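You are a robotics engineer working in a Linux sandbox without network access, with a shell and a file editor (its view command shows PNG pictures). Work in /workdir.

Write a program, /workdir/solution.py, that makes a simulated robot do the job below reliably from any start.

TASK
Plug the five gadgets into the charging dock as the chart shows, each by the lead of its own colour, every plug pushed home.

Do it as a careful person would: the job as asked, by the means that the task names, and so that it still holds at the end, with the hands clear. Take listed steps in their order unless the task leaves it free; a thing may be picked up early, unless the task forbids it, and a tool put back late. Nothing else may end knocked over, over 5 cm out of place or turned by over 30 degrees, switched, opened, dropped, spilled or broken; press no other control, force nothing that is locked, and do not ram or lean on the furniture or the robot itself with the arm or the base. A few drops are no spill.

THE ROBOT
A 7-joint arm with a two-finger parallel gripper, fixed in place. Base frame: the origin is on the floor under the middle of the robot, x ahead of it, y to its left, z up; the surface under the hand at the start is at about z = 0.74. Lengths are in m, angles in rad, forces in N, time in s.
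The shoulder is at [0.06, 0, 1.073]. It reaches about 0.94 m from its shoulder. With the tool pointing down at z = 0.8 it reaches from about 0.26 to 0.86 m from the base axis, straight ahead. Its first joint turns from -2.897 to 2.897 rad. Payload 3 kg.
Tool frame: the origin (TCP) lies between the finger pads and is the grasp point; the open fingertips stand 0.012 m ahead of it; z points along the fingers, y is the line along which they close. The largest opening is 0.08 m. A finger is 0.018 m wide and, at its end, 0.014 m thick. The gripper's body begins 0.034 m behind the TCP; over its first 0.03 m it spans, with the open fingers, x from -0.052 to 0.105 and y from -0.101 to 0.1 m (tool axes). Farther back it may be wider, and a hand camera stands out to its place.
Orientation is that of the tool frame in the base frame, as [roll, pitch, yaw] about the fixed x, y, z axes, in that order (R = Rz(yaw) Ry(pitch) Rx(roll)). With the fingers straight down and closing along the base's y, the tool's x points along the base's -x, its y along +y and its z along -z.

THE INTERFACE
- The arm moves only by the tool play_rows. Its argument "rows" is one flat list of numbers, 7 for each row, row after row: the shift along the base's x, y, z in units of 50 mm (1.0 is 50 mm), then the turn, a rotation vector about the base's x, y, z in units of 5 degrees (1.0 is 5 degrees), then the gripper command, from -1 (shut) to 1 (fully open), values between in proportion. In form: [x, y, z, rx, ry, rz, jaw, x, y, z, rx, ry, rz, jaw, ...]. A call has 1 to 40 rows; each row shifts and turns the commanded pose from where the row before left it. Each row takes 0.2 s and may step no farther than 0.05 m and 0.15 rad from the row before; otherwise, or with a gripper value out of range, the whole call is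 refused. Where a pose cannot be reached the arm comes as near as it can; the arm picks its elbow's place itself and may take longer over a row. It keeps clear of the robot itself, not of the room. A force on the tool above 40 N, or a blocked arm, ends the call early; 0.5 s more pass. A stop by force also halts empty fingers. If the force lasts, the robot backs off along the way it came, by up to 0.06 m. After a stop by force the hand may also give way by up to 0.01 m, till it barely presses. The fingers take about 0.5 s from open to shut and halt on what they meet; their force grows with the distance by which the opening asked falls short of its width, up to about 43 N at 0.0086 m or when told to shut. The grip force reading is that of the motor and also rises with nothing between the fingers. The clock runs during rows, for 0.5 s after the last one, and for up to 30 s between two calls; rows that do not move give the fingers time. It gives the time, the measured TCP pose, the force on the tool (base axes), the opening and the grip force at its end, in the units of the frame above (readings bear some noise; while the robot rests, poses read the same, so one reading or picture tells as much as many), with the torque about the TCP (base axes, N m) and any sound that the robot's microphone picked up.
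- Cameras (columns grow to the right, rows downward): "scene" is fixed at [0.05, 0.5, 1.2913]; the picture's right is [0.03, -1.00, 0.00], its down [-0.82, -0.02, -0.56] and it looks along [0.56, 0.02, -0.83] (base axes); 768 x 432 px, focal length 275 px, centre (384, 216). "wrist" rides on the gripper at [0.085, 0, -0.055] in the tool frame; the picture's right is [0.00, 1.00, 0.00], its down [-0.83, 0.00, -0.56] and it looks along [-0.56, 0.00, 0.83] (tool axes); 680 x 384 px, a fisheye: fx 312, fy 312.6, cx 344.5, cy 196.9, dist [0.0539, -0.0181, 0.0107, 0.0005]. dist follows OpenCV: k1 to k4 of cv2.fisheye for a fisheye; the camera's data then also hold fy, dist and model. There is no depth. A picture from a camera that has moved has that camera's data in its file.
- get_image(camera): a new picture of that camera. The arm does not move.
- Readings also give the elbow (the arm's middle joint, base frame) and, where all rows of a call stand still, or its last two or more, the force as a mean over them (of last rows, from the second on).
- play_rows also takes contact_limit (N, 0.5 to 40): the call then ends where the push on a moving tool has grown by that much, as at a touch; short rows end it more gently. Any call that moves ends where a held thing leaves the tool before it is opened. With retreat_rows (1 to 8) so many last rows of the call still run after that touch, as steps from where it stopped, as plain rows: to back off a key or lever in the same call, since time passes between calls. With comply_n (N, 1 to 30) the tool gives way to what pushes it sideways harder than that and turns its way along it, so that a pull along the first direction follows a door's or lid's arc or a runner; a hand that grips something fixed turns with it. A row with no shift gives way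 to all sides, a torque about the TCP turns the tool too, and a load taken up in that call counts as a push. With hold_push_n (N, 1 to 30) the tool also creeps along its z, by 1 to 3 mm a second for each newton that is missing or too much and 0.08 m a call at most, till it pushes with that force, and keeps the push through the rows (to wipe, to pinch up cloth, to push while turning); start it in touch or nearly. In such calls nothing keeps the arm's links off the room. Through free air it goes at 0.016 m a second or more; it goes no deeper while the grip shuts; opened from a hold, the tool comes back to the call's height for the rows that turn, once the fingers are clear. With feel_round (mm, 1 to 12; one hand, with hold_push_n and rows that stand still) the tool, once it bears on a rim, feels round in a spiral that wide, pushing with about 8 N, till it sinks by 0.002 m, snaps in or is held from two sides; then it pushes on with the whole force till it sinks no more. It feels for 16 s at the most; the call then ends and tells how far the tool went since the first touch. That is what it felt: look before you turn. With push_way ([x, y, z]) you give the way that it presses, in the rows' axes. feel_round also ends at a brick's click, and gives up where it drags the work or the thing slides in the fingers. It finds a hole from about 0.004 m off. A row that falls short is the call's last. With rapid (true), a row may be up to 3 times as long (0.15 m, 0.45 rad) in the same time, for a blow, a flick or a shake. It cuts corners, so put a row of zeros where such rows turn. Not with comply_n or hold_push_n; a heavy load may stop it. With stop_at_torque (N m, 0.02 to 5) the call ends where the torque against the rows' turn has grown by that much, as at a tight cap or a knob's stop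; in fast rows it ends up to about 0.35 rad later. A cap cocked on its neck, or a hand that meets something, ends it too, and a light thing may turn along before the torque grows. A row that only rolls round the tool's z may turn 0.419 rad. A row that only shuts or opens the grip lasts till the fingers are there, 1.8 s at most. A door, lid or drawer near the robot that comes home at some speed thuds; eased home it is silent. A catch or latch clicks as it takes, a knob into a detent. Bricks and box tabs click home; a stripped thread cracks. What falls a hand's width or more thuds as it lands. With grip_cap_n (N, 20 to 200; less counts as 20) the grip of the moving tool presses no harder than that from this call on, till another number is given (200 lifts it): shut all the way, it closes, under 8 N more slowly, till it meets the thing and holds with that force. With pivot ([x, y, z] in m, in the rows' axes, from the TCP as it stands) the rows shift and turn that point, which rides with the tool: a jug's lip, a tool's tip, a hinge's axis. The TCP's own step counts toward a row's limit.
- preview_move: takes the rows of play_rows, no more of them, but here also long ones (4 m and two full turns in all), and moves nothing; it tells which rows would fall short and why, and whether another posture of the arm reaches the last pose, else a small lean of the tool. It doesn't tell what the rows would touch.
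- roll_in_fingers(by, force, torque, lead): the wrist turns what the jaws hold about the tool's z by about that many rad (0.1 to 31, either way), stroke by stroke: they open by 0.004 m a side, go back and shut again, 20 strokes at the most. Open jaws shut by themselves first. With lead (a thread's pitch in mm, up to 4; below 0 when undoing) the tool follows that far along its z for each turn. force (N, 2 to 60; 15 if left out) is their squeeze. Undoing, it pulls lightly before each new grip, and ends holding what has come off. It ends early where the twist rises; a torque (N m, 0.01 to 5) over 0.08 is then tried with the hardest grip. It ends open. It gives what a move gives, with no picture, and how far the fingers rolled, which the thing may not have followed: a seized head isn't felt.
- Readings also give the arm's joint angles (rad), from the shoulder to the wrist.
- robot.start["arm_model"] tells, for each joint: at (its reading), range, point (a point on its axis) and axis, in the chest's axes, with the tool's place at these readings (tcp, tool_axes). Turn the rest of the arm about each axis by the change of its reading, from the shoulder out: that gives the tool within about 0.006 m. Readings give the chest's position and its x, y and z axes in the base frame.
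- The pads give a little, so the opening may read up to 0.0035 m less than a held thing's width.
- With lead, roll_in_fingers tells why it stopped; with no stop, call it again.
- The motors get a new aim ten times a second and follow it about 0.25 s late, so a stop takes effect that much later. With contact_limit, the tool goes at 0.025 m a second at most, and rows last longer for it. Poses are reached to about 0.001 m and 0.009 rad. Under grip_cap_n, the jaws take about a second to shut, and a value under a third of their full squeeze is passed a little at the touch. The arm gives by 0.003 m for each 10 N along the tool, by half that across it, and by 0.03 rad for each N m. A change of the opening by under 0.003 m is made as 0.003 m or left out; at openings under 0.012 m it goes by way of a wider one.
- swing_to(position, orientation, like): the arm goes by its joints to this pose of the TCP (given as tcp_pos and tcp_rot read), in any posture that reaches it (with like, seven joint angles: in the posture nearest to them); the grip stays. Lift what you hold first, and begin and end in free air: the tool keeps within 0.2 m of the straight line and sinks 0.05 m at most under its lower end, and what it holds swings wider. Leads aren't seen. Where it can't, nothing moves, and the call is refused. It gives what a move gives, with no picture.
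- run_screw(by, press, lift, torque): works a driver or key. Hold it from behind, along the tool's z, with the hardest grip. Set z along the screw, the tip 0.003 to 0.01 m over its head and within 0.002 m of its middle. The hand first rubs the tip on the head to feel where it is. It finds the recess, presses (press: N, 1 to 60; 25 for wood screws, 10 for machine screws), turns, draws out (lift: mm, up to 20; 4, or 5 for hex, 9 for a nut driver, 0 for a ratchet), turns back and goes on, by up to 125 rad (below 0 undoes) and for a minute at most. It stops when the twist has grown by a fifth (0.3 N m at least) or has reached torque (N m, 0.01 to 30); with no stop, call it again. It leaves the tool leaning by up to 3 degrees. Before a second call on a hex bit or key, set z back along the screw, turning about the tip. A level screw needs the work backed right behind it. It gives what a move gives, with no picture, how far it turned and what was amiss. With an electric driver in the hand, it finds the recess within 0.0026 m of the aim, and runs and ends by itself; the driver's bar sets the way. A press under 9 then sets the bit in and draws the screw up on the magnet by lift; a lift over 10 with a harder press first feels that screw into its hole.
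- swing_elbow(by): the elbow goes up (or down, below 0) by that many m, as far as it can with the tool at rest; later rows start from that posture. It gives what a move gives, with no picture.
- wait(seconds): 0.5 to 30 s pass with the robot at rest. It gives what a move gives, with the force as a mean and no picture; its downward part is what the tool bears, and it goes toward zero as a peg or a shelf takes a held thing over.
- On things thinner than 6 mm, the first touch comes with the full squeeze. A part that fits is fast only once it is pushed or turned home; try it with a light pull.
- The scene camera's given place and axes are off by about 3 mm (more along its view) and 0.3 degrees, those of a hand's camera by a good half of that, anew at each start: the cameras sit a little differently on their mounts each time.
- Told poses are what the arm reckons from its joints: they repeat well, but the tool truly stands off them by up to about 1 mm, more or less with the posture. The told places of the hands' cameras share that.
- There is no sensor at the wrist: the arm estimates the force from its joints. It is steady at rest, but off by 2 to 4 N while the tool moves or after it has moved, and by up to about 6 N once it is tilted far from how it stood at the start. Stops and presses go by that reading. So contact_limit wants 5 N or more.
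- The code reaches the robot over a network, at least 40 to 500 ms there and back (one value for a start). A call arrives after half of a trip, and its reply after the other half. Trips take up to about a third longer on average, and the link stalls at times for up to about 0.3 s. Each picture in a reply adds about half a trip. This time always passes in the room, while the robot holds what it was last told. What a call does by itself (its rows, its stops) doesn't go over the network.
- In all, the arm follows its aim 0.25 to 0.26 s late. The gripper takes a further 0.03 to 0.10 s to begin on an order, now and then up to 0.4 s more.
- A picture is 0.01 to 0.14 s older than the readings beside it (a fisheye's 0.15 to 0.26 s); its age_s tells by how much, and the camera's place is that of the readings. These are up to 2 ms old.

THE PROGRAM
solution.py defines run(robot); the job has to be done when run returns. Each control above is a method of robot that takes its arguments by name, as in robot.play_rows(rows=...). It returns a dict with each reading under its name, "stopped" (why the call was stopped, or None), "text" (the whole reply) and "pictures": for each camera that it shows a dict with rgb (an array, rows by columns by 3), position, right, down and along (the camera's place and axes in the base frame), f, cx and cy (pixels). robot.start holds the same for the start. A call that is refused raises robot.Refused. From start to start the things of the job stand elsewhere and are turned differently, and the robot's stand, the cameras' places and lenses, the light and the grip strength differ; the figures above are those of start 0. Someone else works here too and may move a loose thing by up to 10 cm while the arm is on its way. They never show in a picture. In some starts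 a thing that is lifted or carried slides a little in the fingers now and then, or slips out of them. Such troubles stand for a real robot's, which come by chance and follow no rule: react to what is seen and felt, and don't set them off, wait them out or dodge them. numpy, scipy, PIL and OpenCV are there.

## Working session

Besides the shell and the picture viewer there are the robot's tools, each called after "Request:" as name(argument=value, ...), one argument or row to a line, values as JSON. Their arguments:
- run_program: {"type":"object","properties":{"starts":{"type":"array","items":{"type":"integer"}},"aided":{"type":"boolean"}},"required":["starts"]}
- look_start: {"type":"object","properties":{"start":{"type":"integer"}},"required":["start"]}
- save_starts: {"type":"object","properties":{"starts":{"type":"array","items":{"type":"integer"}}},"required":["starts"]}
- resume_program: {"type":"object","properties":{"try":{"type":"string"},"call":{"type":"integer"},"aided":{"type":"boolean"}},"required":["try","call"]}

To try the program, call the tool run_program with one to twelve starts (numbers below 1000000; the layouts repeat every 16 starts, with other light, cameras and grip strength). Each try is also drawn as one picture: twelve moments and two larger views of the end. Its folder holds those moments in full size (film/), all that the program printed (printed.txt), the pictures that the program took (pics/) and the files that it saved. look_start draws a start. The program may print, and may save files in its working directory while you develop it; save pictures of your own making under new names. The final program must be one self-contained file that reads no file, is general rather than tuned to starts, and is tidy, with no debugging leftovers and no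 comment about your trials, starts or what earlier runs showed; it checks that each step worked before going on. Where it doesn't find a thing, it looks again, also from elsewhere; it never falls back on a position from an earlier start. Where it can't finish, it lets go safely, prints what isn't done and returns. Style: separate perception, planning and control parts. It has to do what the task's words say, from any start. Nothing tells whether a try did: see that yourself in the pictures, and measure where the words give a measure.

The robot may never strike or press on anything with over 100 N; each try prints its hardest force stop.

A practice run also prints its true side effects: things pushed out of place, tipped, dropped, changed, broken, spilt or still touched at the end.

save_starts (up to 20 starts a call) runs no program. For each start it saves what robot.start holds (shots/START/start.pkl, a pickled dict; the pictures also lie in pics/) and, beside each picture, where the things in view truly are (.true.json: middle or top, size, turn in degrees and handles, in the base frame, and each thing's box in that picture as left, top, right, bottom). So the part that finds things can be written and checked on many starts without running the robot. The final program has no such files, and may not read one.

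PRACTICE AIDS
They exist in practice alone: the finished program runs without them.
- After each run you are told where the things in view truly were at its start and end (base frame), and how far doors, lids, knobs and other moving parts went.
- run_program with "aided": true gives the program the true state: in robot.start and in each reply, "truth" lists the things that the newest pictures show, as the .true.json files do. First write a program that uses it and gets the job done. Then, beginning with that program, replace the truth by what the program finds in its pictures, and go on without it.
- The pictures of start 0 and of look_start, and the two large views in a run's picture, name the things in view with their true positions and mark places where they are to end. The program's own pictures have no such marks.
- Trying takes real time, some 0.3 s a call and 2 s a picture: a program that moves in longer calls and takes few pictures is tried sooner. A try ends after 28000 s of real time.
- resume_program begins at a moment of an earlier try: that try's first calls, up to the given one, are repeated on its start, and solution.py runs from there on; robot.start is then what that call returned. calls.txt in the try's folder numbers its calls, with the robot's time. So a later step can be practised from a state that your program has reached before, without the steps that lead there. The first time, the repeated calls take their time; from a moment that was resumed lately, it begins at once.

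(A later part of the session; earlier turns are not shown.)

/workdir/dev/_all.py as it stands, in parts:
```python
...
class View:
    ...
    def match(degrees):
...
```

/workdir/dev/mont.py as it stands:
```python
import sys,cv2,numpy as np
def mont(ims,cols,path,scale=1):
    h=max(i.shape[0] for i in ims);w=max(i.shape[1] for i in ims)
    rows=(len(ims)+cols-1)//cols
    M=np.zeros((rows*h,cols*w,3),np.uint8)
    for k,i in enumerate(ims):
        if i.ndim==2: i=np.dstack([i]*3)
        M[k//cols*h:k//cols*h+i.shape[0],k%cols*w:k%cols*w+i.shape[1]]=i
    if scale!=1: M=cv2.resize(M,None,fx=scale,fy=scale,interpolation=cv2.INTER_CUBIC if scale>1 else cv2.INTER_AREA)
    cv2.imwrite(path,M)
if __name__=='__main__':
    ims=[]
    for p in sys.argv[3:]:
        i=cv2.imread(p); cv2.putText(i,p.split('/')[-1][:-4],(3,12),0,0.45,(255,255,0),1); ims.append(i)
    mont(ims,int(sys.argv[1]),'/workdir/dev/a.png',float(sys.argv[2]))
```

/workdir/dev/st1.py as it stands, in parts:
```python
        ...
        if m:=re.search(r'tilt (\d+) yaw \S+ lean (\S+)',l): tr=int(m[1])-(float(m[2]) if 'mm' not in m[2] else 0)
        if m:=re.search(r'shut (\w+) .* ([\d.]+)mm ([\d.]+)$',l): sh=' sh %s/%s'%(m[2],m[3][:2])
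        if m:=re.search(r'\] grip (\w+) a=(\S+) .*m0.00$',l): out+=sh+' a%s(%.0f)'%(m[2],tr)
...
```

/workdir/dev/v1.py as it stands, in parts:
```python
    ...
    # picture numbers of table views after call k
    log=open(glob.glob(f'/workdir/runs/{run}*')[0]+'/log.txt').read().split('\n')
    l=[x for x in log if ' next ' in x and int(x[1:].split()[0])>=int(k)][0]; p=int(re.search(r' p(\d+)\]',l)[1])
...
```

Request:
run_program(
  starts=[18,19,23,26,29,31],
  aided=true,
)

```text
start 18: the program ran to its end; ended at 1547 s after 935 calls; force stops 0; side effects: none; picture: runs/044_start18/film.png
truly, at the start (base frame, m): red lead middle [0.147, 0.75, 0.742]; wide red plug middle [0.255, 0.706, 0.744], turned 85.0 degrees; small red plug middle [0.263, 0.748, 0.745], turned -20.0 degrees; green lead middle [0.502, 0.354, 0.743]; wide green plug middle [0.386, 0.343, 0.744], turned -107.0 degrees; small green plug middle [0.392, 0.384, 0.744], turned -119.0 degrees; blue lead middle [0.217, 0.598, 0.743]; wide blue plug middle [0.274, 0.498, 0.744], turned 91.0 degrees; small blue plug middle [0.306, 0.527, 0.744], turned -55.0 degrees; pink lead middle [0.132, 0.63, 0.742]; wide pink plug middle [0.194, 0.532, 0.744], turned 36.0 degrees; small pink plug middle [0.224, 0.561, 0.744], turned -47.0 degrees; yellow lead middle [0.523, 0.333, 0.744]; wide yellow plug middle [0.467, 0.435, 0.745], turned -69.0 degrees; small yellow plug middle [0.502, 0.444, 0.745], turned -70.0 degrees; mooncake middle [0.674, 0.2, 0.753], turned -45.0 degrees
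truly, at the end (base frame, m): red lead middle [0.393, 0.659, 0.832]; wide red plug middle [0.378, 0.596, 0.785], turned 47.0 degrees; small red plug middle [0.348, 0.738, 0.864], turned 134.0 degrees; green lead middle [0.357, 0.679, 0.816]; wide green plug middle [0.354, 0.62, 0.786], turned 45.0 degrees; small green plug middle [0.404, 0.684, 0.846], turned -135.0 degrees; blue lead middle [0.417, 0.573, 0.808]; wide blue plug middle [0.306, 0.478, 0.748], turned 111.0 degrees; small blue plug middle [0.399, 0.564, 0.785], turned -176.0 degrees; pink lead middle [0.485, 0.566, 0.827]; wide pink plug middle [0.451, 0.524, 0.785], turned 46.0 degrees; small pink plug middle [0.513, 0.573, 0.859], turned -134.0 degrees; yellow lead middle [0.516, 0.514, 0.831]; wide yellow plug middle [0.426, 0.548, 0.786], turned 44.0 degrees; small yellow plug middle [0.568, 0.518, 0.873], turned 46.0 degrees; pocket torch middle [0.569, 0.517, 0.804], turned -45.0 degrees
Not done: the wide blue plug is not in its socket.
Not done: the small blue plug is not in its socket.
seated 8 attempts 26

start 19: the program ran to its end; ended at 2536 s after 1550 calls; force stops 1, the hardest at 50 N; side effects: none; picture: runs/044_start19/film.png
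truly, at the start (base frame, m): red lead middle [0.26, 0.772, 0.743]; wide red plug middle [0.338, 0.696, 0.745], turned 150.0 degrees; small red plug middle [0.365, 0.714, 0.745], turned -17.0 degrees; green lead middle [0.583, 0.291, 0.742]; wide green plug middle [0.488, 0.358, 0.744], turned 161.0 degrees; small green plug middle [0.519, 0.386, 0.744], turned 101.0 degrees; blue lead middle [0.213, 0.603, 0.742]; wide blue plug middle [0.284, 0.512, 0.744], turned 42.0 degrees; small blue plug middle [0.311, 0.544, 0.744], turned -42.0 degrees; pink lead middle [0.258, 0.699, 0.743]; wide pink plug middle [0.314, 0.591, 0.744], turned -14.0 degrees; small pink plug middle [0.339, 0.627, 0.744], turned -75.0 degrees; yellow lead middle [0.514, 0.407, 0.742]; wide yellow plug middle [0.41, 0.452, 0.744], turned 155.0 degrees; small yellow plug middle [0.451, 0.462, 0.744], turned 86.0 degrees; pocket torch middle [0.639, 0.517, 0.804], turned -45.0 degrees
truly, at the end (base frame, m): red lead middle [0.464, 0.671, 0.848]; wide red plug middle [0.449, 0.596, 0.785], turned 45.0 degrees; small red plug middle [0.419, 0.738, 0.864], turned -135.0 degrees; green lead middle [0.499, 0.63, 0.822]; wide green plug middle [0.425, 0.62, 0.785], turned 46.0 degrees; small green plug middle [0.474, 0.683, 0.846], turned 42.0 degrees; blue lead middle [0.474, 0.628, 0.835]; wide blue plug middle [0.473, 0.572, 0.785], turned 47.0 degrees; small blue plug middle [0.529, 0.628, 0.861], turned -134.0 degrees; pink lead middle [0.545, 0.533, 0.801]; wide pink plug middle [0.522, 0.524, 0.785], turned 45.0 degrees; small pink plug middle [0.503, 0.478, 0.748], turned -133.0 degrees; yellow lead middle [0.585, 0.585, 0.861]; wide yellow plug middle [0.497, 0.548, 0.785], turned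 44.0 degrees; small yellow plug middle [0.64, 0.518, 0.873], turned 44.0 degrees; pocket radio middle [0.419, 0.738, 0.8], turned -45.0 degrees
Not done: the small blue plug is not in its socket.
Not done: the small pink plug is not in its socket.
seated 8 attempts 34

start 23: the program ran to its end; ended at 1811 s after 1079 calls; force stops 0; side effects: dock lead blue a on the floor; dock lead blue b on the floor; picture: runs/044_start23/film.png
truly, at the start (base frame, m): red lead middle [0.309, 0.646, 0.742]; wide red plug middle [0.388, 0.561, 0.744], turned 60.0 degrees; small red plug middle [0.413, 0.595, 0.745], turned -45.0 degrees; green lead middle [0.536, 0.199, 0.742]; wide green plug middle [0.483, 0.302, 0.744], turned -129.0 degrees; small green plug middle [0.524, 0.313, 0.744], turned 105.0 degrees; blue lead middle [0.265, 0.483, 0.742]; wide blue plug middle [0.361, 0.417, 0.744], turned 59.0 degrees; small blue plug middle [0.376, 0.456, 0.744], turned -25.0 degrees; pink lead middle [0.21, 0.621, 0.742]; wide pink plug middle [0.293, 0.54, 0.744], turned 50.0 degrees; small pink plug middle [0.315, 0.575, 0.744], turned -35.0 degrees; yellow lead middle [0.694, 0.266, 0.742]; wide yellow plug middle [0.603, 0.338, 0.744], turned 42.0 degrees; small yellow plug middle [0.636, 0.364, 0.744], turned 124.0 degrees
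truly, at the end (base frame, m): red lead middle [0.489, 0.543, 0.838]; wide red plug middle [0.484, 0.491, 0.786], turned 45.0 degrees; small red plug middle [0.454, 0.632, 0.864], turned -136.0 degrees; green lead middle [0.532, 0.528, 0.823]; wide green plug middle [0.46, 0.514, 0.785], turned 45.0 degrees; small green plug middle [0.509, 0.577, 0.846], turned 42.0 degrees; blue lead middle [0.235, 0.222, 0.008]; pink lead middle [0.623, 0.418, 0.828]; wide pink plug middle [0.557, 0.418, 0.785], turned 43.0 degrees; small pink plug middle [0.62, 0.466, 0.859], turned 43.0 degrees; yellow lead middle [0.614, 0.433, 0.835]; wide yellow plug middle [0.532, 0.442, 0.786], turned 44.0 degrees; small yellow plug middle [0.675, 0.412, 0.873], turned 46.0 degrees; hand warmer middle [0.619, 0.467, 0.797], turned -45.0 degrees; pocket torch middle [0.675, 0.411, 0.804], turned -45.0 degrees; music player middle [0.565, 0.522, 0.798], turned -45.0 degrees
truly, parts that move: red gift box inner wall turns from 90 (shut) to 0 (open) degrees: 0 at the start, 0 to 0 on the way, 0 at the end; red gift box right front ear turns from 90 (shut) to 0 (open) degrees: 0 at the start, 0 to 0 on the way, 0 at the end; red gift box wall top turns from 90 (shut) to 0 (open) degrees: -0 at the start, -0 to -0 on the way, -0 at the end
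Not done: the wide blue plug is not in its socket.
Not done: the small blue plug is not in its socket.
seated 8 attempts 22

start 26: the program ran to its end; ended at 2559 s after 1524 calls; force stops 0; side effects: none; picture: runs/044_start26/film.png
truly, at the start (base frame, m): red lead middle [0.222, 0.541, 0.744]; wide red plug middle [0.223, 0.428, 0.744], turned -73.0 degrees; small red plug middle [0.25, 0.46, 0.745], turned 0.0 degrees; green lead middle [0.352, 0.223, 0.742]; wide green plug middle [0.276, 0.311, 0.744], turned -114.0 degrees; small green plug middle [0.312, 0.331, 0.744], turned 119.0 degrees; blue lead middle [0.073, 0.571, 0.742]; wide blue plug middle [0.114, 0.463, 0.744], turned 0.0 degrees; small blue plug middle [0.149, 0.486, 0.744], turned -58.0 degrees; pink lead middle [0.114, 0.632, 0.742]; wide pink plug middle [0.173, 0.532, 0.744], turned 10.0 degrees; small pink plug middle [0.204, 0.561, 0.744], turned -166.0 degrees; yellow lead middle [0.484, 0.257, 0.742]; wide yellow plug middle [0.371, 0.281, 0.744], turned 68.0 degrees; small yellow plug middle [0.388, 0.32, 0.744], turned 150.0 degrees; pocket speaker middle [0.368, 0.577, 0.79], turned -45.0 degrees
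truly, at the end (base frame, m): red lead middle [0.379, 0.583, 0.86]; wide red plug middle [0.343, 0.49, 0.785], turned 47.0 degrees; small red plug middle [0.313, 0.633, 0.864], turned 45.0 degrees; green lead middle [0.362, 0.524, 0.827]; wide green plug middle [0.319, 0.514, 0.786], turned 44.0 degrees; small green plug middle [0.368, 0.577, 0.846], turned -136.0 degrees; blue lead middle [0.024, 0.486, 0.647]; wide blue plug middle [0.064, 0.537, 0.75], turned -176.0 degrees; pink lead middle [0.462, 0.457, 0.83]; wide pink plug middle [0.415, 0.418, 0.785], turned 47.0 degrees; small pink plug middle [0.479, 0.465, 0.859], turned 45.0 degrees; yellow lead middle [0.44, 0.398, 0.785]; wide yellow plug middle [0.391, 0.442, 0.785], turned 43.0 degrees; small yellow plug middle [0.362, 0.279, 0.747], turned -26.0 degrees; pocket torch middle [0.533, 0.411, 0.804], turned -45.0 degrees; hand warmer middle [0.478, 0.466, 0.797], turned -45.0 degrees
Stopped: dev limit
Not done: the wide red plug is not in its socket.
Not done: the wide blue plug is not in its socket.
Not done: the small blue plug is not in its socket.
Not done: the small yellow plug is not in its socket.
seated 6 attempts 41

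start 29: the program ran to its end; ended at 1937 s after 1131 calls; force stops 0; side effects: none; picture: runs/044_start29/film.png
truly, at the start (base frame, m): red lead middle [0.224, 0.364, 0.742]; wide red plug middle [0.329, 0.315, 0.744], turned 41.0 degrees; small red plug middle [0.339, 0.356, 0.745], turned -20.0 degrees; green lead middle [0.571, 0.177, 0.742]; wide green plug middle [0.455, 0.173, 0.744], turned 176.0 degrees; small green plug middle [0.463, 0.214, 0.744], turned 173.0 degrees; blue lead middle [0.153, 0.525, 0.742]; wide blue plug middle [0.225, 0.433, 0.744], turned 69.0 degrees; small blue plug middle [0.251, 0.466, 0.744], turned -34.0 degrees; pink lead middle [0.218, 0.489, 0.743]; wide pink plug middle [0.28, 0.389, 0.744], turned -84.0 degrees; small pink plug middle [0.306, 0.421, 0.744], turned -56.0 degrees; yellow lead middle [0.697, 0.168, 0.743]; wide yellow plug middle [0.591, 0.215, 0.745], turned -34.0 degrees; small yellow plug middle [0.615, 0.249, 0.744], turned 154.0 degrees; pocket speaker middle [0.474, 0.471, 0.79], turned -45.0 degrees
truly, at the end (base frame, m): red lead middle [0.44, 0.464, 0.831]; wide red plug middle [0.449, 0.384, 0.785], turned 45.0 degrees; small red plug middle [0.418, 0.526, 0.864], turned 44.0 degrees; green lead middle [0.507, 0.425, 0.86]; wide green plug middle [0.425, 0.408, 0.785], turned 44.0 degrees; small green plug middle [0.474, 0.471, 0.846], turned -137.0 degrees; blue lead middle [0.405, 0.358, 0.849]; wide blue plug middle [0.358, 0.246, 0.755], turned -158.0 degrees; small blue plug middle [0.529, 0.416, 0.861], turned 45.0 degrees; pink lead middle [0.591, 0.313, 0.833]; wide pink plug middle [0.522, 0.311, 0.786], turned 45.0 degrees; small pink plug middle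 [0.584, 0.36, 0.859], turned 44.0 degrees; yellow lead middle [0.339, 0.467, 0.748]; wide yellow plug middle [0.247, 0.443, 0.749], turned 5.0 degrees; small yellow plug middle [0.262, 0.459, 0.744], turned -85.0 degrees; pocket torch middle [0.639, 0.305, 0.804], turned -45.0 degrees
Not done: the wide blue plug is not in its socket.
Not done: the small blue plug is not in its socket.
Not done: the wide yellow plug is not in its socket.
Not done: the small yellow plug is not in its socket.
seated 6 attempts 29

start 31: the program ran to its end; ended at 1992 s after 1225 calls; force stops 7, the hardest at 103 N; side effects: dock speaker tipped; dock speaker on the floor; picture: runs/044_start31/film.png
truly, at the start (base frame, m): red lead middle [0.57, 0.089, 0.743]; wide red plug middle [0.519, -0.006, 0.744], turned -108.0 degrees; small red plug middle [0.555, 0.016, 0.745], turned -2.0 degrees; green lead middle [0.507, -0.275, 0.742]; wide green plug middle [0.469, -0.166, 0.744], turned -93.0 degrees; small green plug middle [0.511, -0.16, 0.744], turned 101.0 degrees; blue lead middle [0.474, 0.212, 0.742]; wide blue plug middle [0.447, 0.099, 0.744], turned -10.0 degrees; small blue plug middle [0.489, 0.098, 0.744], turned -94.0 degrees; pink lead middle [0.557, 0.229, 0.742]; wide pink plug middle [0.527, 0.117, 0.744], turned -42.0 degrees; small pink plug middle [0.569, 0.115, 0.744], turned -76.0 degrees; yellow lead middle [0.569, -0.339, 0.742]; wide yellow plug middle [0.558, -0.224, 0.744], turned -43.0 degrees; small yellow plug middle [0.6, -0.228, 0.744], turned 77.0 degrees; pocket speaker middle [0.718, -0.002, 0.79], turned -90.0 degrees
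truly, at the end (base frame, m): red lead middle [0.661, 0.015, 0.841]; wide red plug middle [0.639, -0.046, 0.785], turned -1.0 degrees; small red plug middle [0.718, 0.076, 0.864], turned 0.0 degrees; green lead middle [0.489, -0.039, 0.75]; wide green plug middle [0.639, -0.012, 0.785], turned -1.0 degrees; small green plug middle [0.389, -0.061, 0.622], turned 171.0 degrees; blue lead middle [0.683, -0.073, 0.828]; wide blue plug middle [0.639, -0.08, 0.785], turned 2.0 degrees; small blue plug middle [0.718, -0.08, 0.861], turned 0.0 degrees; pink lead middle [0.678, -0.183, 0.823]; wide pink plug middle [0.639, -0.148, 0.785], turned 0.0 degrees; small pink plug middle [0.718, -0.159, 0.859], turned -1.0 degrees; yellow lead middle [0.56, -0.199, 0.745]; wide yellow plug middle [0.467, -0.167, 0.75], turned -58.0 degrees; small yellow plug middle [0.45, -0.184, 0.744], turned -139.0 degrees; pocket radio middle [0.718, 0.076, 0.8], turned -90.0 degrees
Not done: the small green plug is not in its socket.
Not done: the small blue plug is not in its socket.
Not done: the wide yellow plug is not in its socket.
Not done: the small yellow plug is not in its socket.
seated 6 attempts 36
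```

```bash
cd /workdir; cat > dev/ov.py <<'E'
"""ov.py RUN... : a line per attempt"""
import sys,re,glob
for run in sys.argv[1:]:
  for d in sorted(glob.glob(f'/workdir/runs/{run}*')):
    print('==',d.split('/')[-1]); cur=''
    for l in open(d+'/log.txt'):
        m=re.match(r'\[(\d+) t(\d+) p(\d+)\] +(\S+) ?(.*)',l)
        if not m: continue
        c,t,p,k,r=m.groups(); r=re.sub(r'\[ +','[',re.sub(r' +',' ',r)); r0=re.sub(r'(\d)\.\d*',r'\1',r)
        if k=='next':
            print(cur) if cur else 0; cur=f'{c}p{p} '+re.sub(r' m0$| p-?0','',re.sub(r' -?\d+ ?\]',']',r0))
        elif k=='over': cur+=' >'+' '.join(re.findall(r'^(\w+) .*? (p-?\d+)',r0)[0])
        elif k=='shut': cur+=' |%s %s'%(re.findall(r'a=(-?\d+)',r)[0],re.findall(r'([\d.]+)mm',r)[-1])
        elif k=='down' and (x:=re.match(r'([\d.]+)mm',r)) and float(x[1])>1.2: cur+=' dn'+x[1]
        elif k=='pivoted': cur+=' ~'+re.findall(r'a=(-?\d+)',r)[0]
        elif k=='hover': taps=0; cur+=' H'
        elif k=='tap': cur+='.'
        elif k=='home': cur+=' HOME'+('' if 'True' in r else '(nosnap)')
        elif k=='SETBACK': cur+=f' !{c} '+r.replace('the ','')[:34]
        elif k=='STOP': cur+=' STOP'
        elif k in('JAM','THUD','SHORT','tow','pulled','laid','again','regrip'): cur+=' '+k
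        elif k=='seat': pass
    print(cur)
E
python3 dev/ov.py 044_start18 044_start23 044_start29
```

```text
== 044_start18
27p7 red W [-201 -10] hd124 >W p0 |44 14.8 ~23 laid H. HOME
85p14 red r [42 -115] hd19 >r p-11 |79 8.6 !97 there is no room to turn plug, as 
112p21 red r [23 -165] hd8 >r p-2 |42 8.6 ~19 H. HOME
169p28 blue W [-40 -142] hd86 >W p0 |90 14.8 !181 there is no room to turn plug, as 
197p35 blue W [18 -171] hd90 p-1 >W p0 |44 14.8 ~25 laid H................ !282 plug did not find hole again
313p48 pink W [-121 -175] hd88 p-1 >W p0 |44 14.8 ~23 laid H. HOME
374p55 pink s [101 -99] hd9 >s p-14 |75 7.0 !386 there is no room to turn plug, as 
401p62 pink sE [67 -138] hd-11 p-1 >sE p-17 |41 7.0 ~27 H. HOME
455p69 yellow W [144 -52] hd-114 >W p0 |44 14.8 ~22 laid H. HOME
513p76 yellow sE [174 -107] hd122 p1 >sE p6 dn3.3 dn2.3 |57 0.0 !524 fingers missed plug
536p82 yellow s [226 -117] hd102 >s p0 |43 11.3 ~22 H. HOME
590p89 green WE [127 -173] hd-24 >WE p0 |69 8.2 |69 8.2 |69 8.2 !612 plug is not held squarely by its r
627p98 green WE [177 -173] hd16 >WE p0 |44 8.2 ~2 !656 hand has no room at socket
671p106 green W [217 -177] hd-45 >W p-12 |38 14.8 ~27 laid H. HOME
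732p113 green s [-75 -117] hd14 >s p-2 |76 11.3 !744 there is no room to turn plug, as 
759p120 green s [-99 -169] hd14 >s p0 |44 11.3 ~21 H. HOME
812p127 blue WE [38 -108] hd-16 >WE p-10 |68 8.2 !824 hand has no room at socket
839p134 blue WE [22 7] hd7 p-2 !839 hand has no room round plug or its
849p138 blue W [-17 8] hd27 p-3 !849 hand has no room round plug or its
859p142 blue W [-17 8] hd26 p-3 !859 hand has no room round plug or its
869p146 blue WE [22 7] hd6 p-2 !869 hand has no room round plug or its
879p150 blue W [-17 8] hd27 p-3 !879 hand has no room round plug or its
889p154 blue W [-17 8] hd27 p-3 !889 hand has no room round plug or its
899p158 blue W [-17 8] hd26 p-3 !899 hand has no room round plug or its
909p162 blue W [-17 8] hd27 p-3 !909 hand has no room round plug or its
919p166 blue W [-18 8] hd27 p-3 !919 hand has no room round plug or its
== 044_start23
26p7 green W [99 -134] hd-118 >W p0 |44 15.2 ~26 laid H. HOME
84p14 green s [20 -122] hd18 >s p-20 |38 11.7 ~31 H.. HOME
140p21 pink W [-206 -101] hd101 >W p0 |44 15.2 ~25 laid H. HOME
198p28 pink sE [129 -110] hd13 >sE p-17 |72 7.3 !210 there is no room to turn plug, as 
225p35 pink sE [179 -151] hd13 p-1 >sE p-17 |40 7.3 ~31 H. HOME
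279p42 blue W [-71 -140] hd110 >W p0 |44 15.2 ~26 laid H. HOME
336p49 blue sE [50 -115] hd15 >sE p-20 |44 7.3 ~30 H.... HOME
398p56 red W [-154 -18] hd99 >W p0 dn3.2 dn3.2 |65 15.2 !408 plug has to be laid elsewhere firs
423p62 red W [-149 -146] hd98 >W p0 |43 15.2 ~28 laid H. HOME
481p69 red r [31 -118] hd15 >r p-14 |75 12.1 |75 12.1 |75 12.1 !495 plug is not held squarely by its r
510p75 red r [2 -166] hd0 >r p-1 |42 8.8 ~30 H. HOME
564p82 yellow W [160 -24] hd-94 >W p0 dn2.0 dn2.0 |65 15.2 |65 15.2 |65 15.2 !586 plug is not held squarely by its r
602p91 yellow W [160 -149] hd-73 >W p0 |44 15.2 ~25 laid H. HOME
659p98 yellow sE [61 -124] hd10 >sE p-21 |36 7.0 ~29 H.... JAM JAM HOME
747p110 blue s [60 53] hd-100 p1 !747 hand has no room round plug STOP !753 fingers did not get round seated p
764p116 blue s [61 53] hd-102 p2 !764 hand has no room round plug regrip pulled laid H. HOME
800p121 blue s [58 -111] hd89 p-1 >s p0 |89 11.7 !812 there is no room to turn plug, as 
828p128 blue s [19 -151] hd83 p-1 >s p0 |44 11.7 ~26 H.... HOME
912p141 blue None regrip pulled laid H......... !954 plug would not go home
968p146 blue W [5 -133] hd121 p-2 >W p-15 |35 14.7 |35 15.2 ~28 laid H !1013 nothing was touched THUD THUD again
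== 044_start29
26p7 red W [-72 -134] hd121 >W p0 |44 15.0 ~23 laid H. HOME
88p14 red r [0 -124] hd32 >r p-15 |74 9.0 !100 there is no room to turn plug, as 
115p21 red r [-30 -151] hd12 >r p-6 |38 8.3 ~21 H. HOME
170p28 pink W [-158 -116] hd95 >W p0 dn1.6 dn1.6 |44 15.4 ~26 laid H. HOME
229p35 pink sE [69 -137] hd-13 p-1 >sE p-18 |39 7.0 ~29 H.... HOME
288p42 blue W [-229 -124] hd93 p-1 >W p0 |43 15.0 ~22 laid H....... JAM !364 plug would not go home
379p52 blue W [-3 -151] hd-3 >W p-10 |39 15.4 |39 15.4 ~27 laid H.. HOME
444p60 blue s [17 -119] hd35 >s p-8 |82 11.8 !456 there is no room to turn plug, as 
471p67 blue s [-5 -146] hd10 >s p-15 |36 11.5 ~33 H. HOME
523p74 yellow W [188 -19] hd-80 >W p-4 dn2.0 dn1.7 |65 15.4 !536 there is no room to turn plug, as 
551p81 yellow W [179 -148] hd-70 >W p0 |43 15.4 ~31 laid H........ HOME(nosnap) THUD
638p88 yellow sE [24 -53] hd14 !638 hand has no room round plug regrip pulled !646 plug is not square between fingers
657p94 green W [121 -145] hd-65 >W p0 |90 15.4 !669 there is no room to turn plug, as 
685p101 green W [158 -172] hd-60 >W p0 |44 15.0 ~31 laid H. HOME
742p108 green s [-36 -128] hd2 >s p0 |89 12.8 |89 12.8 |89 12.8 !756 plug is not held squarely by its r
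771p114 green s [-0 -144] hd3 >s p0 |78 11.8 !783 there is no room to turn plug, as 
798p121 green s [-43 -150] hd-6 >s p0 |90 11.8 !810 there is no room to turn plug, as 
826p128 green s [-0 -151] hd3 >s p0 |44 11.5 ~34 H.. HOME
940p153 blue sE [42 51] hd45 p1 !940 hand has no room round plug STOP !946 fingers did not get round seated p
958p159 blue sE [39 50] hd57 p1 !958 hand has no room round plug regrip pulled laid H.......... !1005 plug would not go home
1019p166 blue WE [-4 -166] hd58 >W p12 !1025 plug is no longer where it was
1037p172 blue WE [-2 -161] hd72 >WE p27 !1043 plug is no longer where it was
1055p178 blue WE [-1 -161] hd72 >WE p24 !1061 plug is no longer where it was
1073p184 blue WE [-1 -161] hd72 >WE p20 !1079 plug is no longer where it was
1090p190 blue WE [-2 -162] hd71 >WE p27 !1096 plug is no longer where it was
1107p196 blue WE [-1 -161] hd70 >WE p24 !1113 plug is no longer where it was
```

```bash
cd /workdir; python3 dev/ov.py 044_start19 044_start26 044_start31 | cut -c1-150
```

```text
== 044_start19
26p7 green W [162 -140] hd-90 >W p0 |44 15.0 ~24 laid H. HOME
84p14 green s [-14 -118] hd7 >s p-16 |73 11.5 !96 there is no room to turn plug, as 
111p21 green s [17 -164] hd13 >s p-2 |42 11.5 ~34 H. HOME
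164p28 blue W [-92 -176] hd94 >W p0 |43 15.0 ~28 laid H... HOME
228p35 blue s [3 -116] hd5 >s p-15 |43 10.9 ~29 H............ !312 plug would not go home STOP
326p44 blue s [-40 -148] hd-26 >s p0 |90 13.0 |90 13.0 |90 13.0 !340 plug is not held squarely by its r
355p50 blue s [-1 -151] hd-31 >sE p-0 |77 13.3 |77 13.3 |77 13.3 !369 plug is not held squarely by its r
384p56 blue s [-57 -148] hd-41 >s p0 |89 13.0 |89 13.0 |89 13.0 !398 plug is not held squarely by its r
414p62 blue s [-19 -159] hd-37 >s p0 |44 13.2 |44 13.2 |44 13.2 !428 plug is not held squarely by its r
443p68 blue s [-92 -157] hd-56 >s p0 |77 11.2 !455 there is no room to turn plug, as 
470p75 yellow W [42 -130] hd-119 >W p0 |43 15.1 ~25 laid H. HOME
528p82 yellow s [-55 -109] hd-42 >s p-21 |43 11.5 ~22 H........ HOME
597p89 pink W [-128 -99] hd80 >W p0 |43 15.0 ~26 laid H. HOME
655p96 pink s [128 -97] hd13 >s p-8 |81 11.5 !667 there is no room to turn plug, as 
682p103 pink s [120 -151] hd6 >s p-15 |36 10.9 ~34 ~28 ~12 STOP !771 plug is not square between fingers
782p113 pink s [170 -132] hd2 >s p-17 |33 13.2 |33 13.3 |33 13.3 !796 plug is not held squarely by its r
811p119 pink s [120 -161] hd-5 >s p-20 |23 10.9 ~21 H....... HOME(nosnap)
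884p126 red W [-146 -77] hd84 >W p0 |43 15.1 ~28 laid H.. HOME
945p133 red r [18 -106] hd13 >r p-15 |75 8.7 !957 there is no room to turn plug, as 
972p140 red r [22 -162] hd-0 p-1 >r p-7 |36 8.5 ~30 H. HOME
1027p147 blue s [-118 -152] hd-59 >s p0 |43 13.2 |43 13.2 |43 13.2 !1041 plug is not held squarely by its r
1057p153 blue s [-59 -169] hd-29 >sE p0 |44 13.3 |44 13.3 |44 13.3 !1071 plug is not held squarely by its r
1086p159 blue sE [-0 -165] hd-26 >sE p0 |43 13.3 |43 13.3 |43 13.3 !1100 plug is not held squarely by its r
1116p165 blue s [-59 -152] hd-29 >s p0 |78 13.0 |78 11.2 !1130 there is no room to turn plug, as 
1144p172 blue s [-114 -162] hd-30 >s p-2 |41 11.4 ~22 H...... HOME regrip SHORT SHORT
1263p193 pink None STOP !1265 fingers did not get round seated p SHORT
1285p200 pink None regrip pulled laid H. HOME
1317p203 pink sE [70 -46] hd-110 !1317 hand has no room round plug regrip pulled laid H. HOME
1353p208 pink sE [104 -42] hd-82 p-1 !1353 hand has no room round plug regrip pulled laid H. HOME
1390p213 pink sE [99 -43] hd-87 p-1 !1390 hand has no room round plug regrip pulled laid H. HOME
1426p218 pink sE [62 -46] hd-110 !1426 hand has no room round plug regrip pulled laid H. HOME
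1462p223 pink s [87 -43] hd-95 !1462 hand has no room round plug regrip pulled laid H. HOME
1498p228 pink sE [97 -42] hd-86 !1498 hand has no room round plug regrip pulled laid H..... HOME
== 044_start26
26p7 green W [47 -175] hd-104 >W p0 |43 15.2 SHORT SHORT SHORT ~35 laid H................ !112 plug did not find hole again
143p20 pink W [-185 -90] hd86 >W p0 dn1.8 dn1.8 |44 15.2 ~28 laid H. HOME
201p27 pink sE [104 -126] hd8 >sE p-16 |42 7.1 ~32 H. HOME
253p34 blue W [-178 -181] hd76 >W p0 |44 15.2 ~27 laid H...... HOME
322p41 blue sE [62 -106] hd26 >sE p-21 |43 7.1 ~33 ~30 H.. HOME
396p49 red W [-77 -129] hd93 >W p0 |44 15.2 ~27 laid H. HOME
454p56 red r [74 -113] hd37 >r p-16 |74 8.7 !466 there is no room to turn plug, as 
481p63 red r [79 -168] hd32 p1 >r p0 |44 8.7 ~26 H. HOME
534p70 yellow W [135 -127] hd-68 >W p0 |44 15.2 ~27 laid H. HOME
591p77 yellow s [72 -121] hd17 >s p-18 |71 11.5 !603 there is no room to turn plug, as 
619p84 yellow s [100 -112] hd-1 p1 >sE p0 |89 13.1 |89 13.1 |89 13.1 !633 plug is not held squarely by its r
649p90 yellow s [108 -128] hd7 p1 >sE p-1 |76 13.6 |76 13.3 |76 13.3 !663 plug is not held squarely by its r
678p96 yellow s [169 -127] hd20 >s p0 |89 13.1 |89 13.1 |89 13.1 !692 plug is not held squarely by its r
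708p102 yellow s [109 -117] hd0 p1 >sE p-5 |60 13.3 |60 13.3 |60 13.3 !722 plug is not held squarely by its r
737p108 yellow s [131 -137] hd8 >s p0 |77 13.6 |77 13.6 |78 13.6 !751 plug is not held squarely by its r
766p114 green W [-36 -172] hd-7 >W p-17 |40 15.4 ~21 laid H. HOME
825p121 green s [-106 -143] hd-31 >s p0 |89 11.5 !837 there is no room to turn plug, as 
853p128 green s [-158 -145] hd-35 >s p0 |43 11.5 SHORT !866 plug was held up on its way
882p135 green s [-191 -109] hd-53 >s p-4 |39 11.5 SHORT SHORT ~44 H. HOME
936p142 yellow s [169 -129] hd19 >s p0 |78 11.5 !948 there is no room to turn plug, as 
963p149 yellow s [96 -123] hd1 p1 >sE p-1 |64 13.3 |64 13.1 |64 12.6 !977 plug is not held squarely by its r
991p155 yellow s [54 -147] hd-12 p-1 >s p0 |78 13.1 |78 13.1 |78 13.1 !1005 plug is not held squarely by its r
1020p161 yellow s [-20 -155] hd-34 >s p-1 |77 11.5 !1032 there is no room to turn plug, as 
1048p168 yellow s [44 -154] hd-18 >s p0 |44 13.3 |44 13.1 |44 13.1 !1062 plug is not held squarely by its r
1077p174 yellow s [102 -142] hd4 >sE p-2 |63 7.4 !1089 there is no room to turn plug, as 
1126p187 blue None regrip pulled laid H !1139 nothing was touched again
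1169p196 blue W [-0 -174] hd12 >W p0 |44 17.0 |44 17.3 |44 17.3 !1183 plug is not held squarely by its r
1198p202 blue W [-98 -171] hd34 >W p-13 |31 17.0 |31 17.0 |31 16.8 !1212 plug is not held squarely by its r
1227p208 blue W [-179 -150] hd44 p1 >W p0 |65 17.3 |65 17.3 |65 17.3 !1241 plug is not held squarely by its r
1256p214 blue W [-122 -171] hd13 >W p0 |44 17.3 |44 17.3 |44 17.0 !1270 plug is not held squarely by its r
1284p220 blue W [-239 -151] hd53 >W p0 |44 17.3 |44 17.3 |44 17.3 !1298 plug is not held squarely by its r
1313p226 blue W [-191 -167] hd51 p1 >W p-11 |33 17.0 |33 17.0 |33 16.8 !1327 plug is not held squarely by its r
1342p232 blue W [-150 -164] hd51 >WE p-16 |41 16.8 |41 16.6 |41 16.6 !1356 plug is not held squarely by its r
1371p238 blue W [-112 -147] hd43 >W p0 |77 17.0 |77 17.0 |77 17.0 !1385 plug is not held squarely by its r
1400p244 blue W [-196 -136] hd63 >W p0 |44 17.0 |44 16.8 |44 17.0 !1414 plug is not held squarely by its r
1430p250 blue W [-150 -180] hd51 >WE p-23 dn1.3 dn1.3 |42 16.6 |42 16.1 ~37 !1462 hand has no room at socket
1490p261 red WE [-67 24] hd-109 p-1 !1490 hand has no room round plug
1500p265 red WE [-67 24] hd-109 p-1 !1500 hand has no room round plug
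1510p269 red WE [-67 24] hd-108 p-1 !1510 hand has no room round plug
1520p273 red W [-64 23] hd65 !1520 hand has no room round plug
== 044_start31
27p7 green W [88 -170] hd-81 >W p0 |43 15.2 ~28 laid H. HOME
85p14 green s [16 -119] hd19 >s p-18 |71 11.5 !97 there is no room to turn plug, as 
112p21 green s [-22 -157] hd-17 >s p-13 |37 11.5 ~30 H.... !163 plug would not go home STOP
185p33 green None regrip pulled laid H.. HOME
229p39 green None regrip pulled laid H. HOME
270p45 green None regrip pulled laid H... HOME
315p51 green None regrip pulled laid H. HOME
347p54 pink W [-198 -111] hd86 >W p0 |44 15.2 ~24 laid H. HOME
406p61 pink sE [141 -101] hd32 >sE p-14 |63 7.1 !418 there is no room to turn plug, as 
433p68 pink sE [179 -152] hd21 p-1 >sE p-18 |39 7.1 ~27 H.... HOME
497p75 blue W [-181 -192] hd86 >W p0 |44 15.2 ~23 laid H.. HOME
557p82 blue s [-26 -140] hd-14 STOP !558 hand did not get over plug
569p86 blue s [-26 -140] hd-14 STOP !570 hand did not get over plug
581p90 blue s [-26 -140] hd-13 STOP !582 hand did not get over plug
593p94 blue s [-26 -140] hd-14 STOP !594 hand did not get over plug
605p98 blue s [-26 -139] hd-13 STOP !606 hand did not get over plug
617p102 blue s [-26 -140] hd-14 STOP !618 hand did not get over plug
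629p106 red W [-76 -120] hd120 >W p0 |44 15.2 STOP ~57 !662 it is not clear how plug sits in f
677p114 yellow W [146 -80] hd-96 >W p0 |44 15.2 ~27 laid H................ !765 plug did not find hole again
796p127 red W [-82 -171] hd119 >W p0 |44 15.2 ~21 laid H. HOME
856p134 red r [-7 -159] hd17 >r p23 !862 plug is no longer where it was
874p140 red r [-7 -159] hd17 >r p25 !880 plug is no longer where it was
891p146 red r [-7 -159] hd17 >r p26 !897 plug is no longer where it was
909p152 red r [-7 -159] hd17 >r p24 !915 plug is no longer where it was
926p158 red r [-6 -159] hd17 >r p39 !932 plug is no longer where it was
943p164 blue sE [-18 -112] hd-22 p-1 >s p-10 |67 11.7 !955 there is no room to turn plug, as  THUD
970p171 green sE [-54 -229] hd149 p-1 !970 hand did not get over plug
980p175 red r [-95 -201] hd1 >r p-14 |37 8.7 ~28 H. HOME
1034p182 blue s [-73 -139] hd-31 >s p-20 |44 13.6 |44 13.3 |44 13.3 !1048 plug is not held squarely by its r
1063p188 blue s [-103 -154] hd-37 p1 >s p-20 |37 11.5 ~28 H. HOME
```

```bash
cd /workdir; for s in 18 23 29; do grep -e ' seat ' runs/044_start$s/log.txt | head -10 | cut -c1-140; done; cat dev/last.py dev/zoom.py | head -40
```

```text
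[934 t1546 p171] seat red True ['9999999999999999999999', '9999999999999999999999', '9999999999999999999999']
[934 t1546 p171] seat red False ['99999999999999999999', '99999999999999999999', '99999999999999999999']
[934 t1546 p171] seat green True ['9999999999999999999999', '9999999999999999999999', '9999999999999999999999']
[934 t1546 p171] seat green False ['03899999999999999999', '99999999999999999999', '99999999999999999999']
[934 t1546 p171] seat pink True ['9999999999999999999999', '9999999999999999999999', '9999999999999999999999']
[934 t1546 p171] seat pink False ['88999999999999999999', '99999999999999999999', '88888899998888899999']
[934 t1546 p171] seat yellow True ['7999999999999999999999', '9999999999999999999999', '3320000000000000122345']
[934 t1546 p171] seat yellow False ['99999999999999999999', '99999999999999999999', '99999999999999999999']
[739 t1248 p108] seat red True ['8999999999999999999999', '9999999999999999999999', '9999999999999999999999']
[739 t1248 p108] seat red False ['99999999999999999999', '99999999999999999999', '99999999999999999999']
[739 t1248 p108] seat green True ['9999999999999999999999', '9999999999999999999999', '9999999999999999999999']
[739 t1248 p108] seat green False ['99999999999999999999', '99999999999999999999', '99999999999999999999']
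[739 t1248 p108] seat blue True ['9999999999999999999999', '9999999999999999999999', '9999999999999999999999']
[739 t1248 p108] seat blue False ['00000000000000000000', '99999999999999999999', '00000000000000000000']
[739 t1248 p108] seat pink True ['9999999999999999999999', '9999999999999999999999', '9999999999999999999999']
[739 t1248 p108] seat pink False ['78899999999998899999', '99999999999999999999', '99999999999999999999']
[739 t1248 p108] seat yellow True ['9999999999999999999999', '9999999999999999999999', '9999999999999999999999']
[739 t1248 p108] seat yellow False ['99999999999999999999', '99999999999999999841', '99999999999999999999']
[932 t1597 p151] seat red True ['8999999999988888888999', '7999999999999999999999', '5899888898888788888999']
[932 t1597 p151] seat red False ['99999999999999999999', '99999999999999999999', '99999999999999999999']
[932 t1597 p151] seat green True ['9999999999999999999999', '9999999999999999999999', '9999999999999999999999']
[932 t1597 p151] seat green False ['99999999999999999999', '99999999999999999999', '99999999999999999999']
[932 t1597 p151] seat blue True ['9999999999999999999999', '9999999999999999999999', '8999999999999999999999']
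[932 t1597 p151] seat blue False ['00000000000000000000', '99999999999999999999', '00000000000000000000']
[932 t1597 p151] seat pink True ['9999999999999999999999', '9999999999999999999999', '9999999999999999999999']
[932 t1597 p151] seat pink False ['89999999999999999999', '88899999999999999999', '99999999999999999999']
[1130 t1934 p203] seat red True ['9999999999999999999999', '8999999999999999999999', '6888888888888888888999']
[1130 t1934 p203] seat red False ['99999999999999999999', '99999999999999999999', '99999999999999984000']
"""last.py RUN COLS p1 p2 ...  (p = running number of get_image in the log, negative from the end)"""
import cv2,glob,numpy as np,sys
from mont import mont
run,cols,idx=sys.argv[1],int(sys.argv[2]),[int(v) for v in sys.argv[3:]]
d=glob.glob(f'/workdir/runs/{run}*')[0]
f=sorted(glob.glob(d+'/pics/*.png'),key=lambda p:int(p.split('/')[-1].split('_')[0]))
f=[p for p in f if int(p.split('/')[-1].split('_')[0])>0]
ims=[]
for k in idx:
    p=f[k] if k<0 else f[k-1]
    i=cv2.imread(p)
    if 'scene' in p: i=cv2.resize(i[90:320,200:608],(680,384),interpolation=cv2.INTER_CUBIC)
    i=np.clip(i*min(2.5,110/i.mean()),0,255).astype(np.uint8); cv2.putText(i,'p%d'%k,(5,20),0,0.6,(0,255,255),1); ims.append(i)
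mont(ims,cols,'/workdir/dev/a.png')
"""zoom.py RUN COLS p... : enlarged crops round the fingertips"""
import cv2,glob,numpy as np,sys
from mont import mont
run,cols,idx=sys.argv[1],int(sys.argv[2]),[int(v) for v in sys.argv[3:]]
d=glob.glob(f'/workdir/runs/{run}*')[0]
f=sorted(glob.glob(d+'/pics/*.png'),key=lambda p:int(p.split('/')[-1].split('_')[0]))
f=[p for p in f if int(p.split('/')[-1].split('_')[0])>0]
ims=[]
for k in idx:
    i=cv2.imread(f[k] if k<0 else f[k-1])[215:325,300:392]
    i=cv2.resize(np.clip(i*min(3,110/i.mean()),0,255).astype(np.uint8),None,fx=5,fy=5,interpolation=cv2.INTER_CUBIC); cv2.putText(i,'p%d'%k,(5,20),0,0.6,(0,255,255),1); ims.append(i)
mont(ims,cols,'/workdir/dev/a.png')
```

```bash
cd /workdir; cat > dev/sl <<'E'
#!/bin/bash
# sl RUN FROM TO : log lines between calls
awk -v a=$2 -v b=$3 '{c=substr($1,2)+0; if (c>=a && c<=b) print}' /workdir/runs/$1*/log.txt | sed -E 's/ +/ /g; s/\[ /[/g; s/ t[0-9]+ / /; s/ m0.00//; s/ foot .*//' | cut -c1-${4:-170}
E
chmod +x dev/sl; dev/sl 044_start18 208 283; echo; dev/sl 044_start31 122 175
```

```text
[209 p38] truth hold~ [1.6 0.2 16.1] site [20.3 -171.4 4.9] tilt 90 yaw 32.00 lean 45.72
[209 p38] along 0.1mm
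[209 p38] grip W a=44.3 yaw=0.3 hold[-6. -0.2 9.2] tip[17.6 0. 33.4]
[211 p38] touch -1.3mm
[214 p38] stroked [-1.4 0.2 11.4]
[216 p38] stroked [-1.8 -0.7 12.9]
[217 p38] stroked [-0.6 -0.7 8.4]
[226 p39] truth hold~ [-3.1 -0.2 17.2] site [0.5 -130.4 25.9] tilt 52 yaw 136.00 lean 24.29
[226 p39] expected W a=26.0 yaw=0.3 hold[-6.9 -0.2 9.9] tip[7.9 0. 40.2]
[226 p39] pivoted W a=25.5 yaw=0.3 hold[-7.6 0.1 7.8] tip[7. 0.2 38.2] 14.8mm [-0.2 -0.5 -1.4]
[229 p39] hanging [90.2 -238.4 418.3]
[230 p39] laid
[233 p40] truth hold~ [-1.8 -0.2 16.2] site [0.5 -1.7 97.9] tilt 9 yaw 45.00 lean -25.61
[233 p40] hover -0.6mm 0.93 [1.1 0.5 -0.1 2.1 -0.4 0.1 0.7]
[235 p40] touch -0.1mm -0.40
[235 p40] grip W a=26.5 yaw=0.3 hold[-7. 0.1 7.9] tip[8. 0.3 38.1] hole [-0.4 0.4 0. ]
[239 p40] tap [-0. -0.] [0.3 0.1] 0.3mm 5.70
[242 p40] tap [-0.2 -0.6] [-0.1 -0.9] 0.5mm 11.40
[245 p40] tap [-0.2 0.6] [-0.2 0.1] 0.5mm 11.10
[247 p40] tap [-0. 1.2] [-0.2 0.9] 0.3mm 5.30
[249 p40] tap [0.2 1.4] [-0.1 1.5] 0.3mm 5.90
[252 p40] tap [0.4 -1.2] [0.2 -0.9] 0.5mm 11.20
[255 p40] tap [0.6 1. ] [0.6 0.8] 0.4mm 10.60
[258 p40] tap [-0.8 -0.4] [-0.6 -0. ] 0.6mm 11.50
[261 p40] tap [-0.2 -1.8] [-0.3 -1.7] 0.9mm 11.50
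[264 p40] tap [0.8 -0.4] [1.3 -0.5] 0.6mm 11.30
[267 p40] tap [-0.8 -1. ] [-1.3 -1.1] 0.7mm 12.80
[270 p40] tap [0.6 -1.6] [0.3 -1.3] 1.0mm 12.80
[273 p40] tap [-0.8 1.2] [-0.3 0.8] 1.0mm 11.10
[276 p40] tap [0.4 2. ] [0.4 2.4] 1.3mm 12.50
[279 p40] tap [0.6 -0.2] [0.7 -0.4] 1.2mm 11.10
[282 p40] tap [-0.6 -1. ] [-0.6 -1.1] 1.4mm 11.40
[282 p40] SETBACK the plug did not find the hole
[283 p41] truth hold~ [0.6 0.2 15.4] site [-0.9 -1.7 55.9] tilt 17 yaw 45.00 lean -26.53

[122 p23] shut s a=37.7 yaw=-0.3 hold[-6.9 0. 9.1] tip[10. -0.1 31.1] 11.5mm 28.80
[124 p24] truth hold~ [-2.9 0.2 15.9] site [-22.8 -155.5 6. ] tilt 81 yaw -9.00 lean 38.79
[124 p24] along -0.2mm
[124 p24] grip s a=37.7 yaw=-0.3 hold[-6.9 -0.6 9.1] tip[10.1 -0.7 31.1]
[126 p24] touch -0.3mm
[129 p24] stroked [-0.8 2.8 12.5]
[130 p24] stroked [-2. 2.5 12.5]
[131 p24] stroked [-1.5 2.2 8.6]
[140 p25] truth hold~ [-3.9 0.1 15.5] site [-7.8 -156.5 22. ] tilt 63 yaw 30.00 lean 24.01
[140 p25] expected s a=26.0 yaw=-0.3 hold[-7.5 -0.6 9.5] tip[4.7 -0.7 34.5]
[140 p25] pivoted s a=30.8 yaw=-0.3 hold[-7.7 -0.6 8.5] tip[6.5 -0.7 32.4] 11.5mm [-0.1 -0.2 -0.7]
[143 p26] truth hold~ [-4.3 0.5 15. ] site [-78.2 78.7 153. ] tilt 9 yaw 1.00 lean -31.00
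[143 p26] hover 0.1mm 0.87 [-0. 0.4 0. 2.2 -0.1 -0. 0.1]
[145 p26] touch -0.3mm -0.30
[145 p26] grip s a=30.9 yaw=-0.3 hold[-7.7 -0.6 8.4] tip[6.5 -0.7 32.2] hole [0. 0.5 -0.2]
[149 p26] tap [-0. -0.] [0.1 -0.5] 0.2mm 4.70
[151 p26] tap [-0. 0.8] [0.4 1.1] 0.2mm 4.40
[153 p26] tap [-0.2 0.4] [-0.3 -0.2] 0.1mm 4.90
[156 p26] tap [-0. -1.6] [-0.5 -1.9] 2.3mm 7.30
[156 p26] push 2.3mm 7.30 False [0. 0. 0.] [-3.3 -0.3 8.3]
[157 p26] push 3.1mm 12.80 False [-0.1 -0.1 -0.9] [-1.8 -0.2 13.8]
[158 p26] push 3.5mm 17.60 False [1.2 -0.1 -1.3] [-2. 0.2 18.6]
[159 p26] push 4.3mm 22.00 False [2.1 -0.4 -2.2] [0.4 0.6 23. ]
[160 p26] push 6.7mm 22.90 False [0.4 -0.1 -4.6] [-0.9 0.2 23.9]
[161 p26] push 7.5mm 25.90 False [0.4 -0.1 -5.4] [-1.7 -0.4 26.9]
[162 p26] push 8.7mm 27.10 False [0.4 -0.1 -6.6] [-3. -0.4 28.1]
[163 p26] push 13.0mm 22.70 True [-1.3 0. -10.9] [-6. 0.8 23.7]
[163 p26] SETBACK the plug would not go home
[164 p27] truth hold~ [-7.5 0. 9.4] site [-79.2 80.7 106. ] tilt 6 yaw 0.0mm lean -32.14
[165 p28] truth hold~ [-7.5 0. 9.4] site [-79.2 80.7 106. ] tilt 5 yaw 0.0mm lean -32.14
[167 p28] STOP stopped in row 16: the force on the tool changed by as much as was asked; the commanded pose now lie [0.1, 0.5, 0.3]
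```

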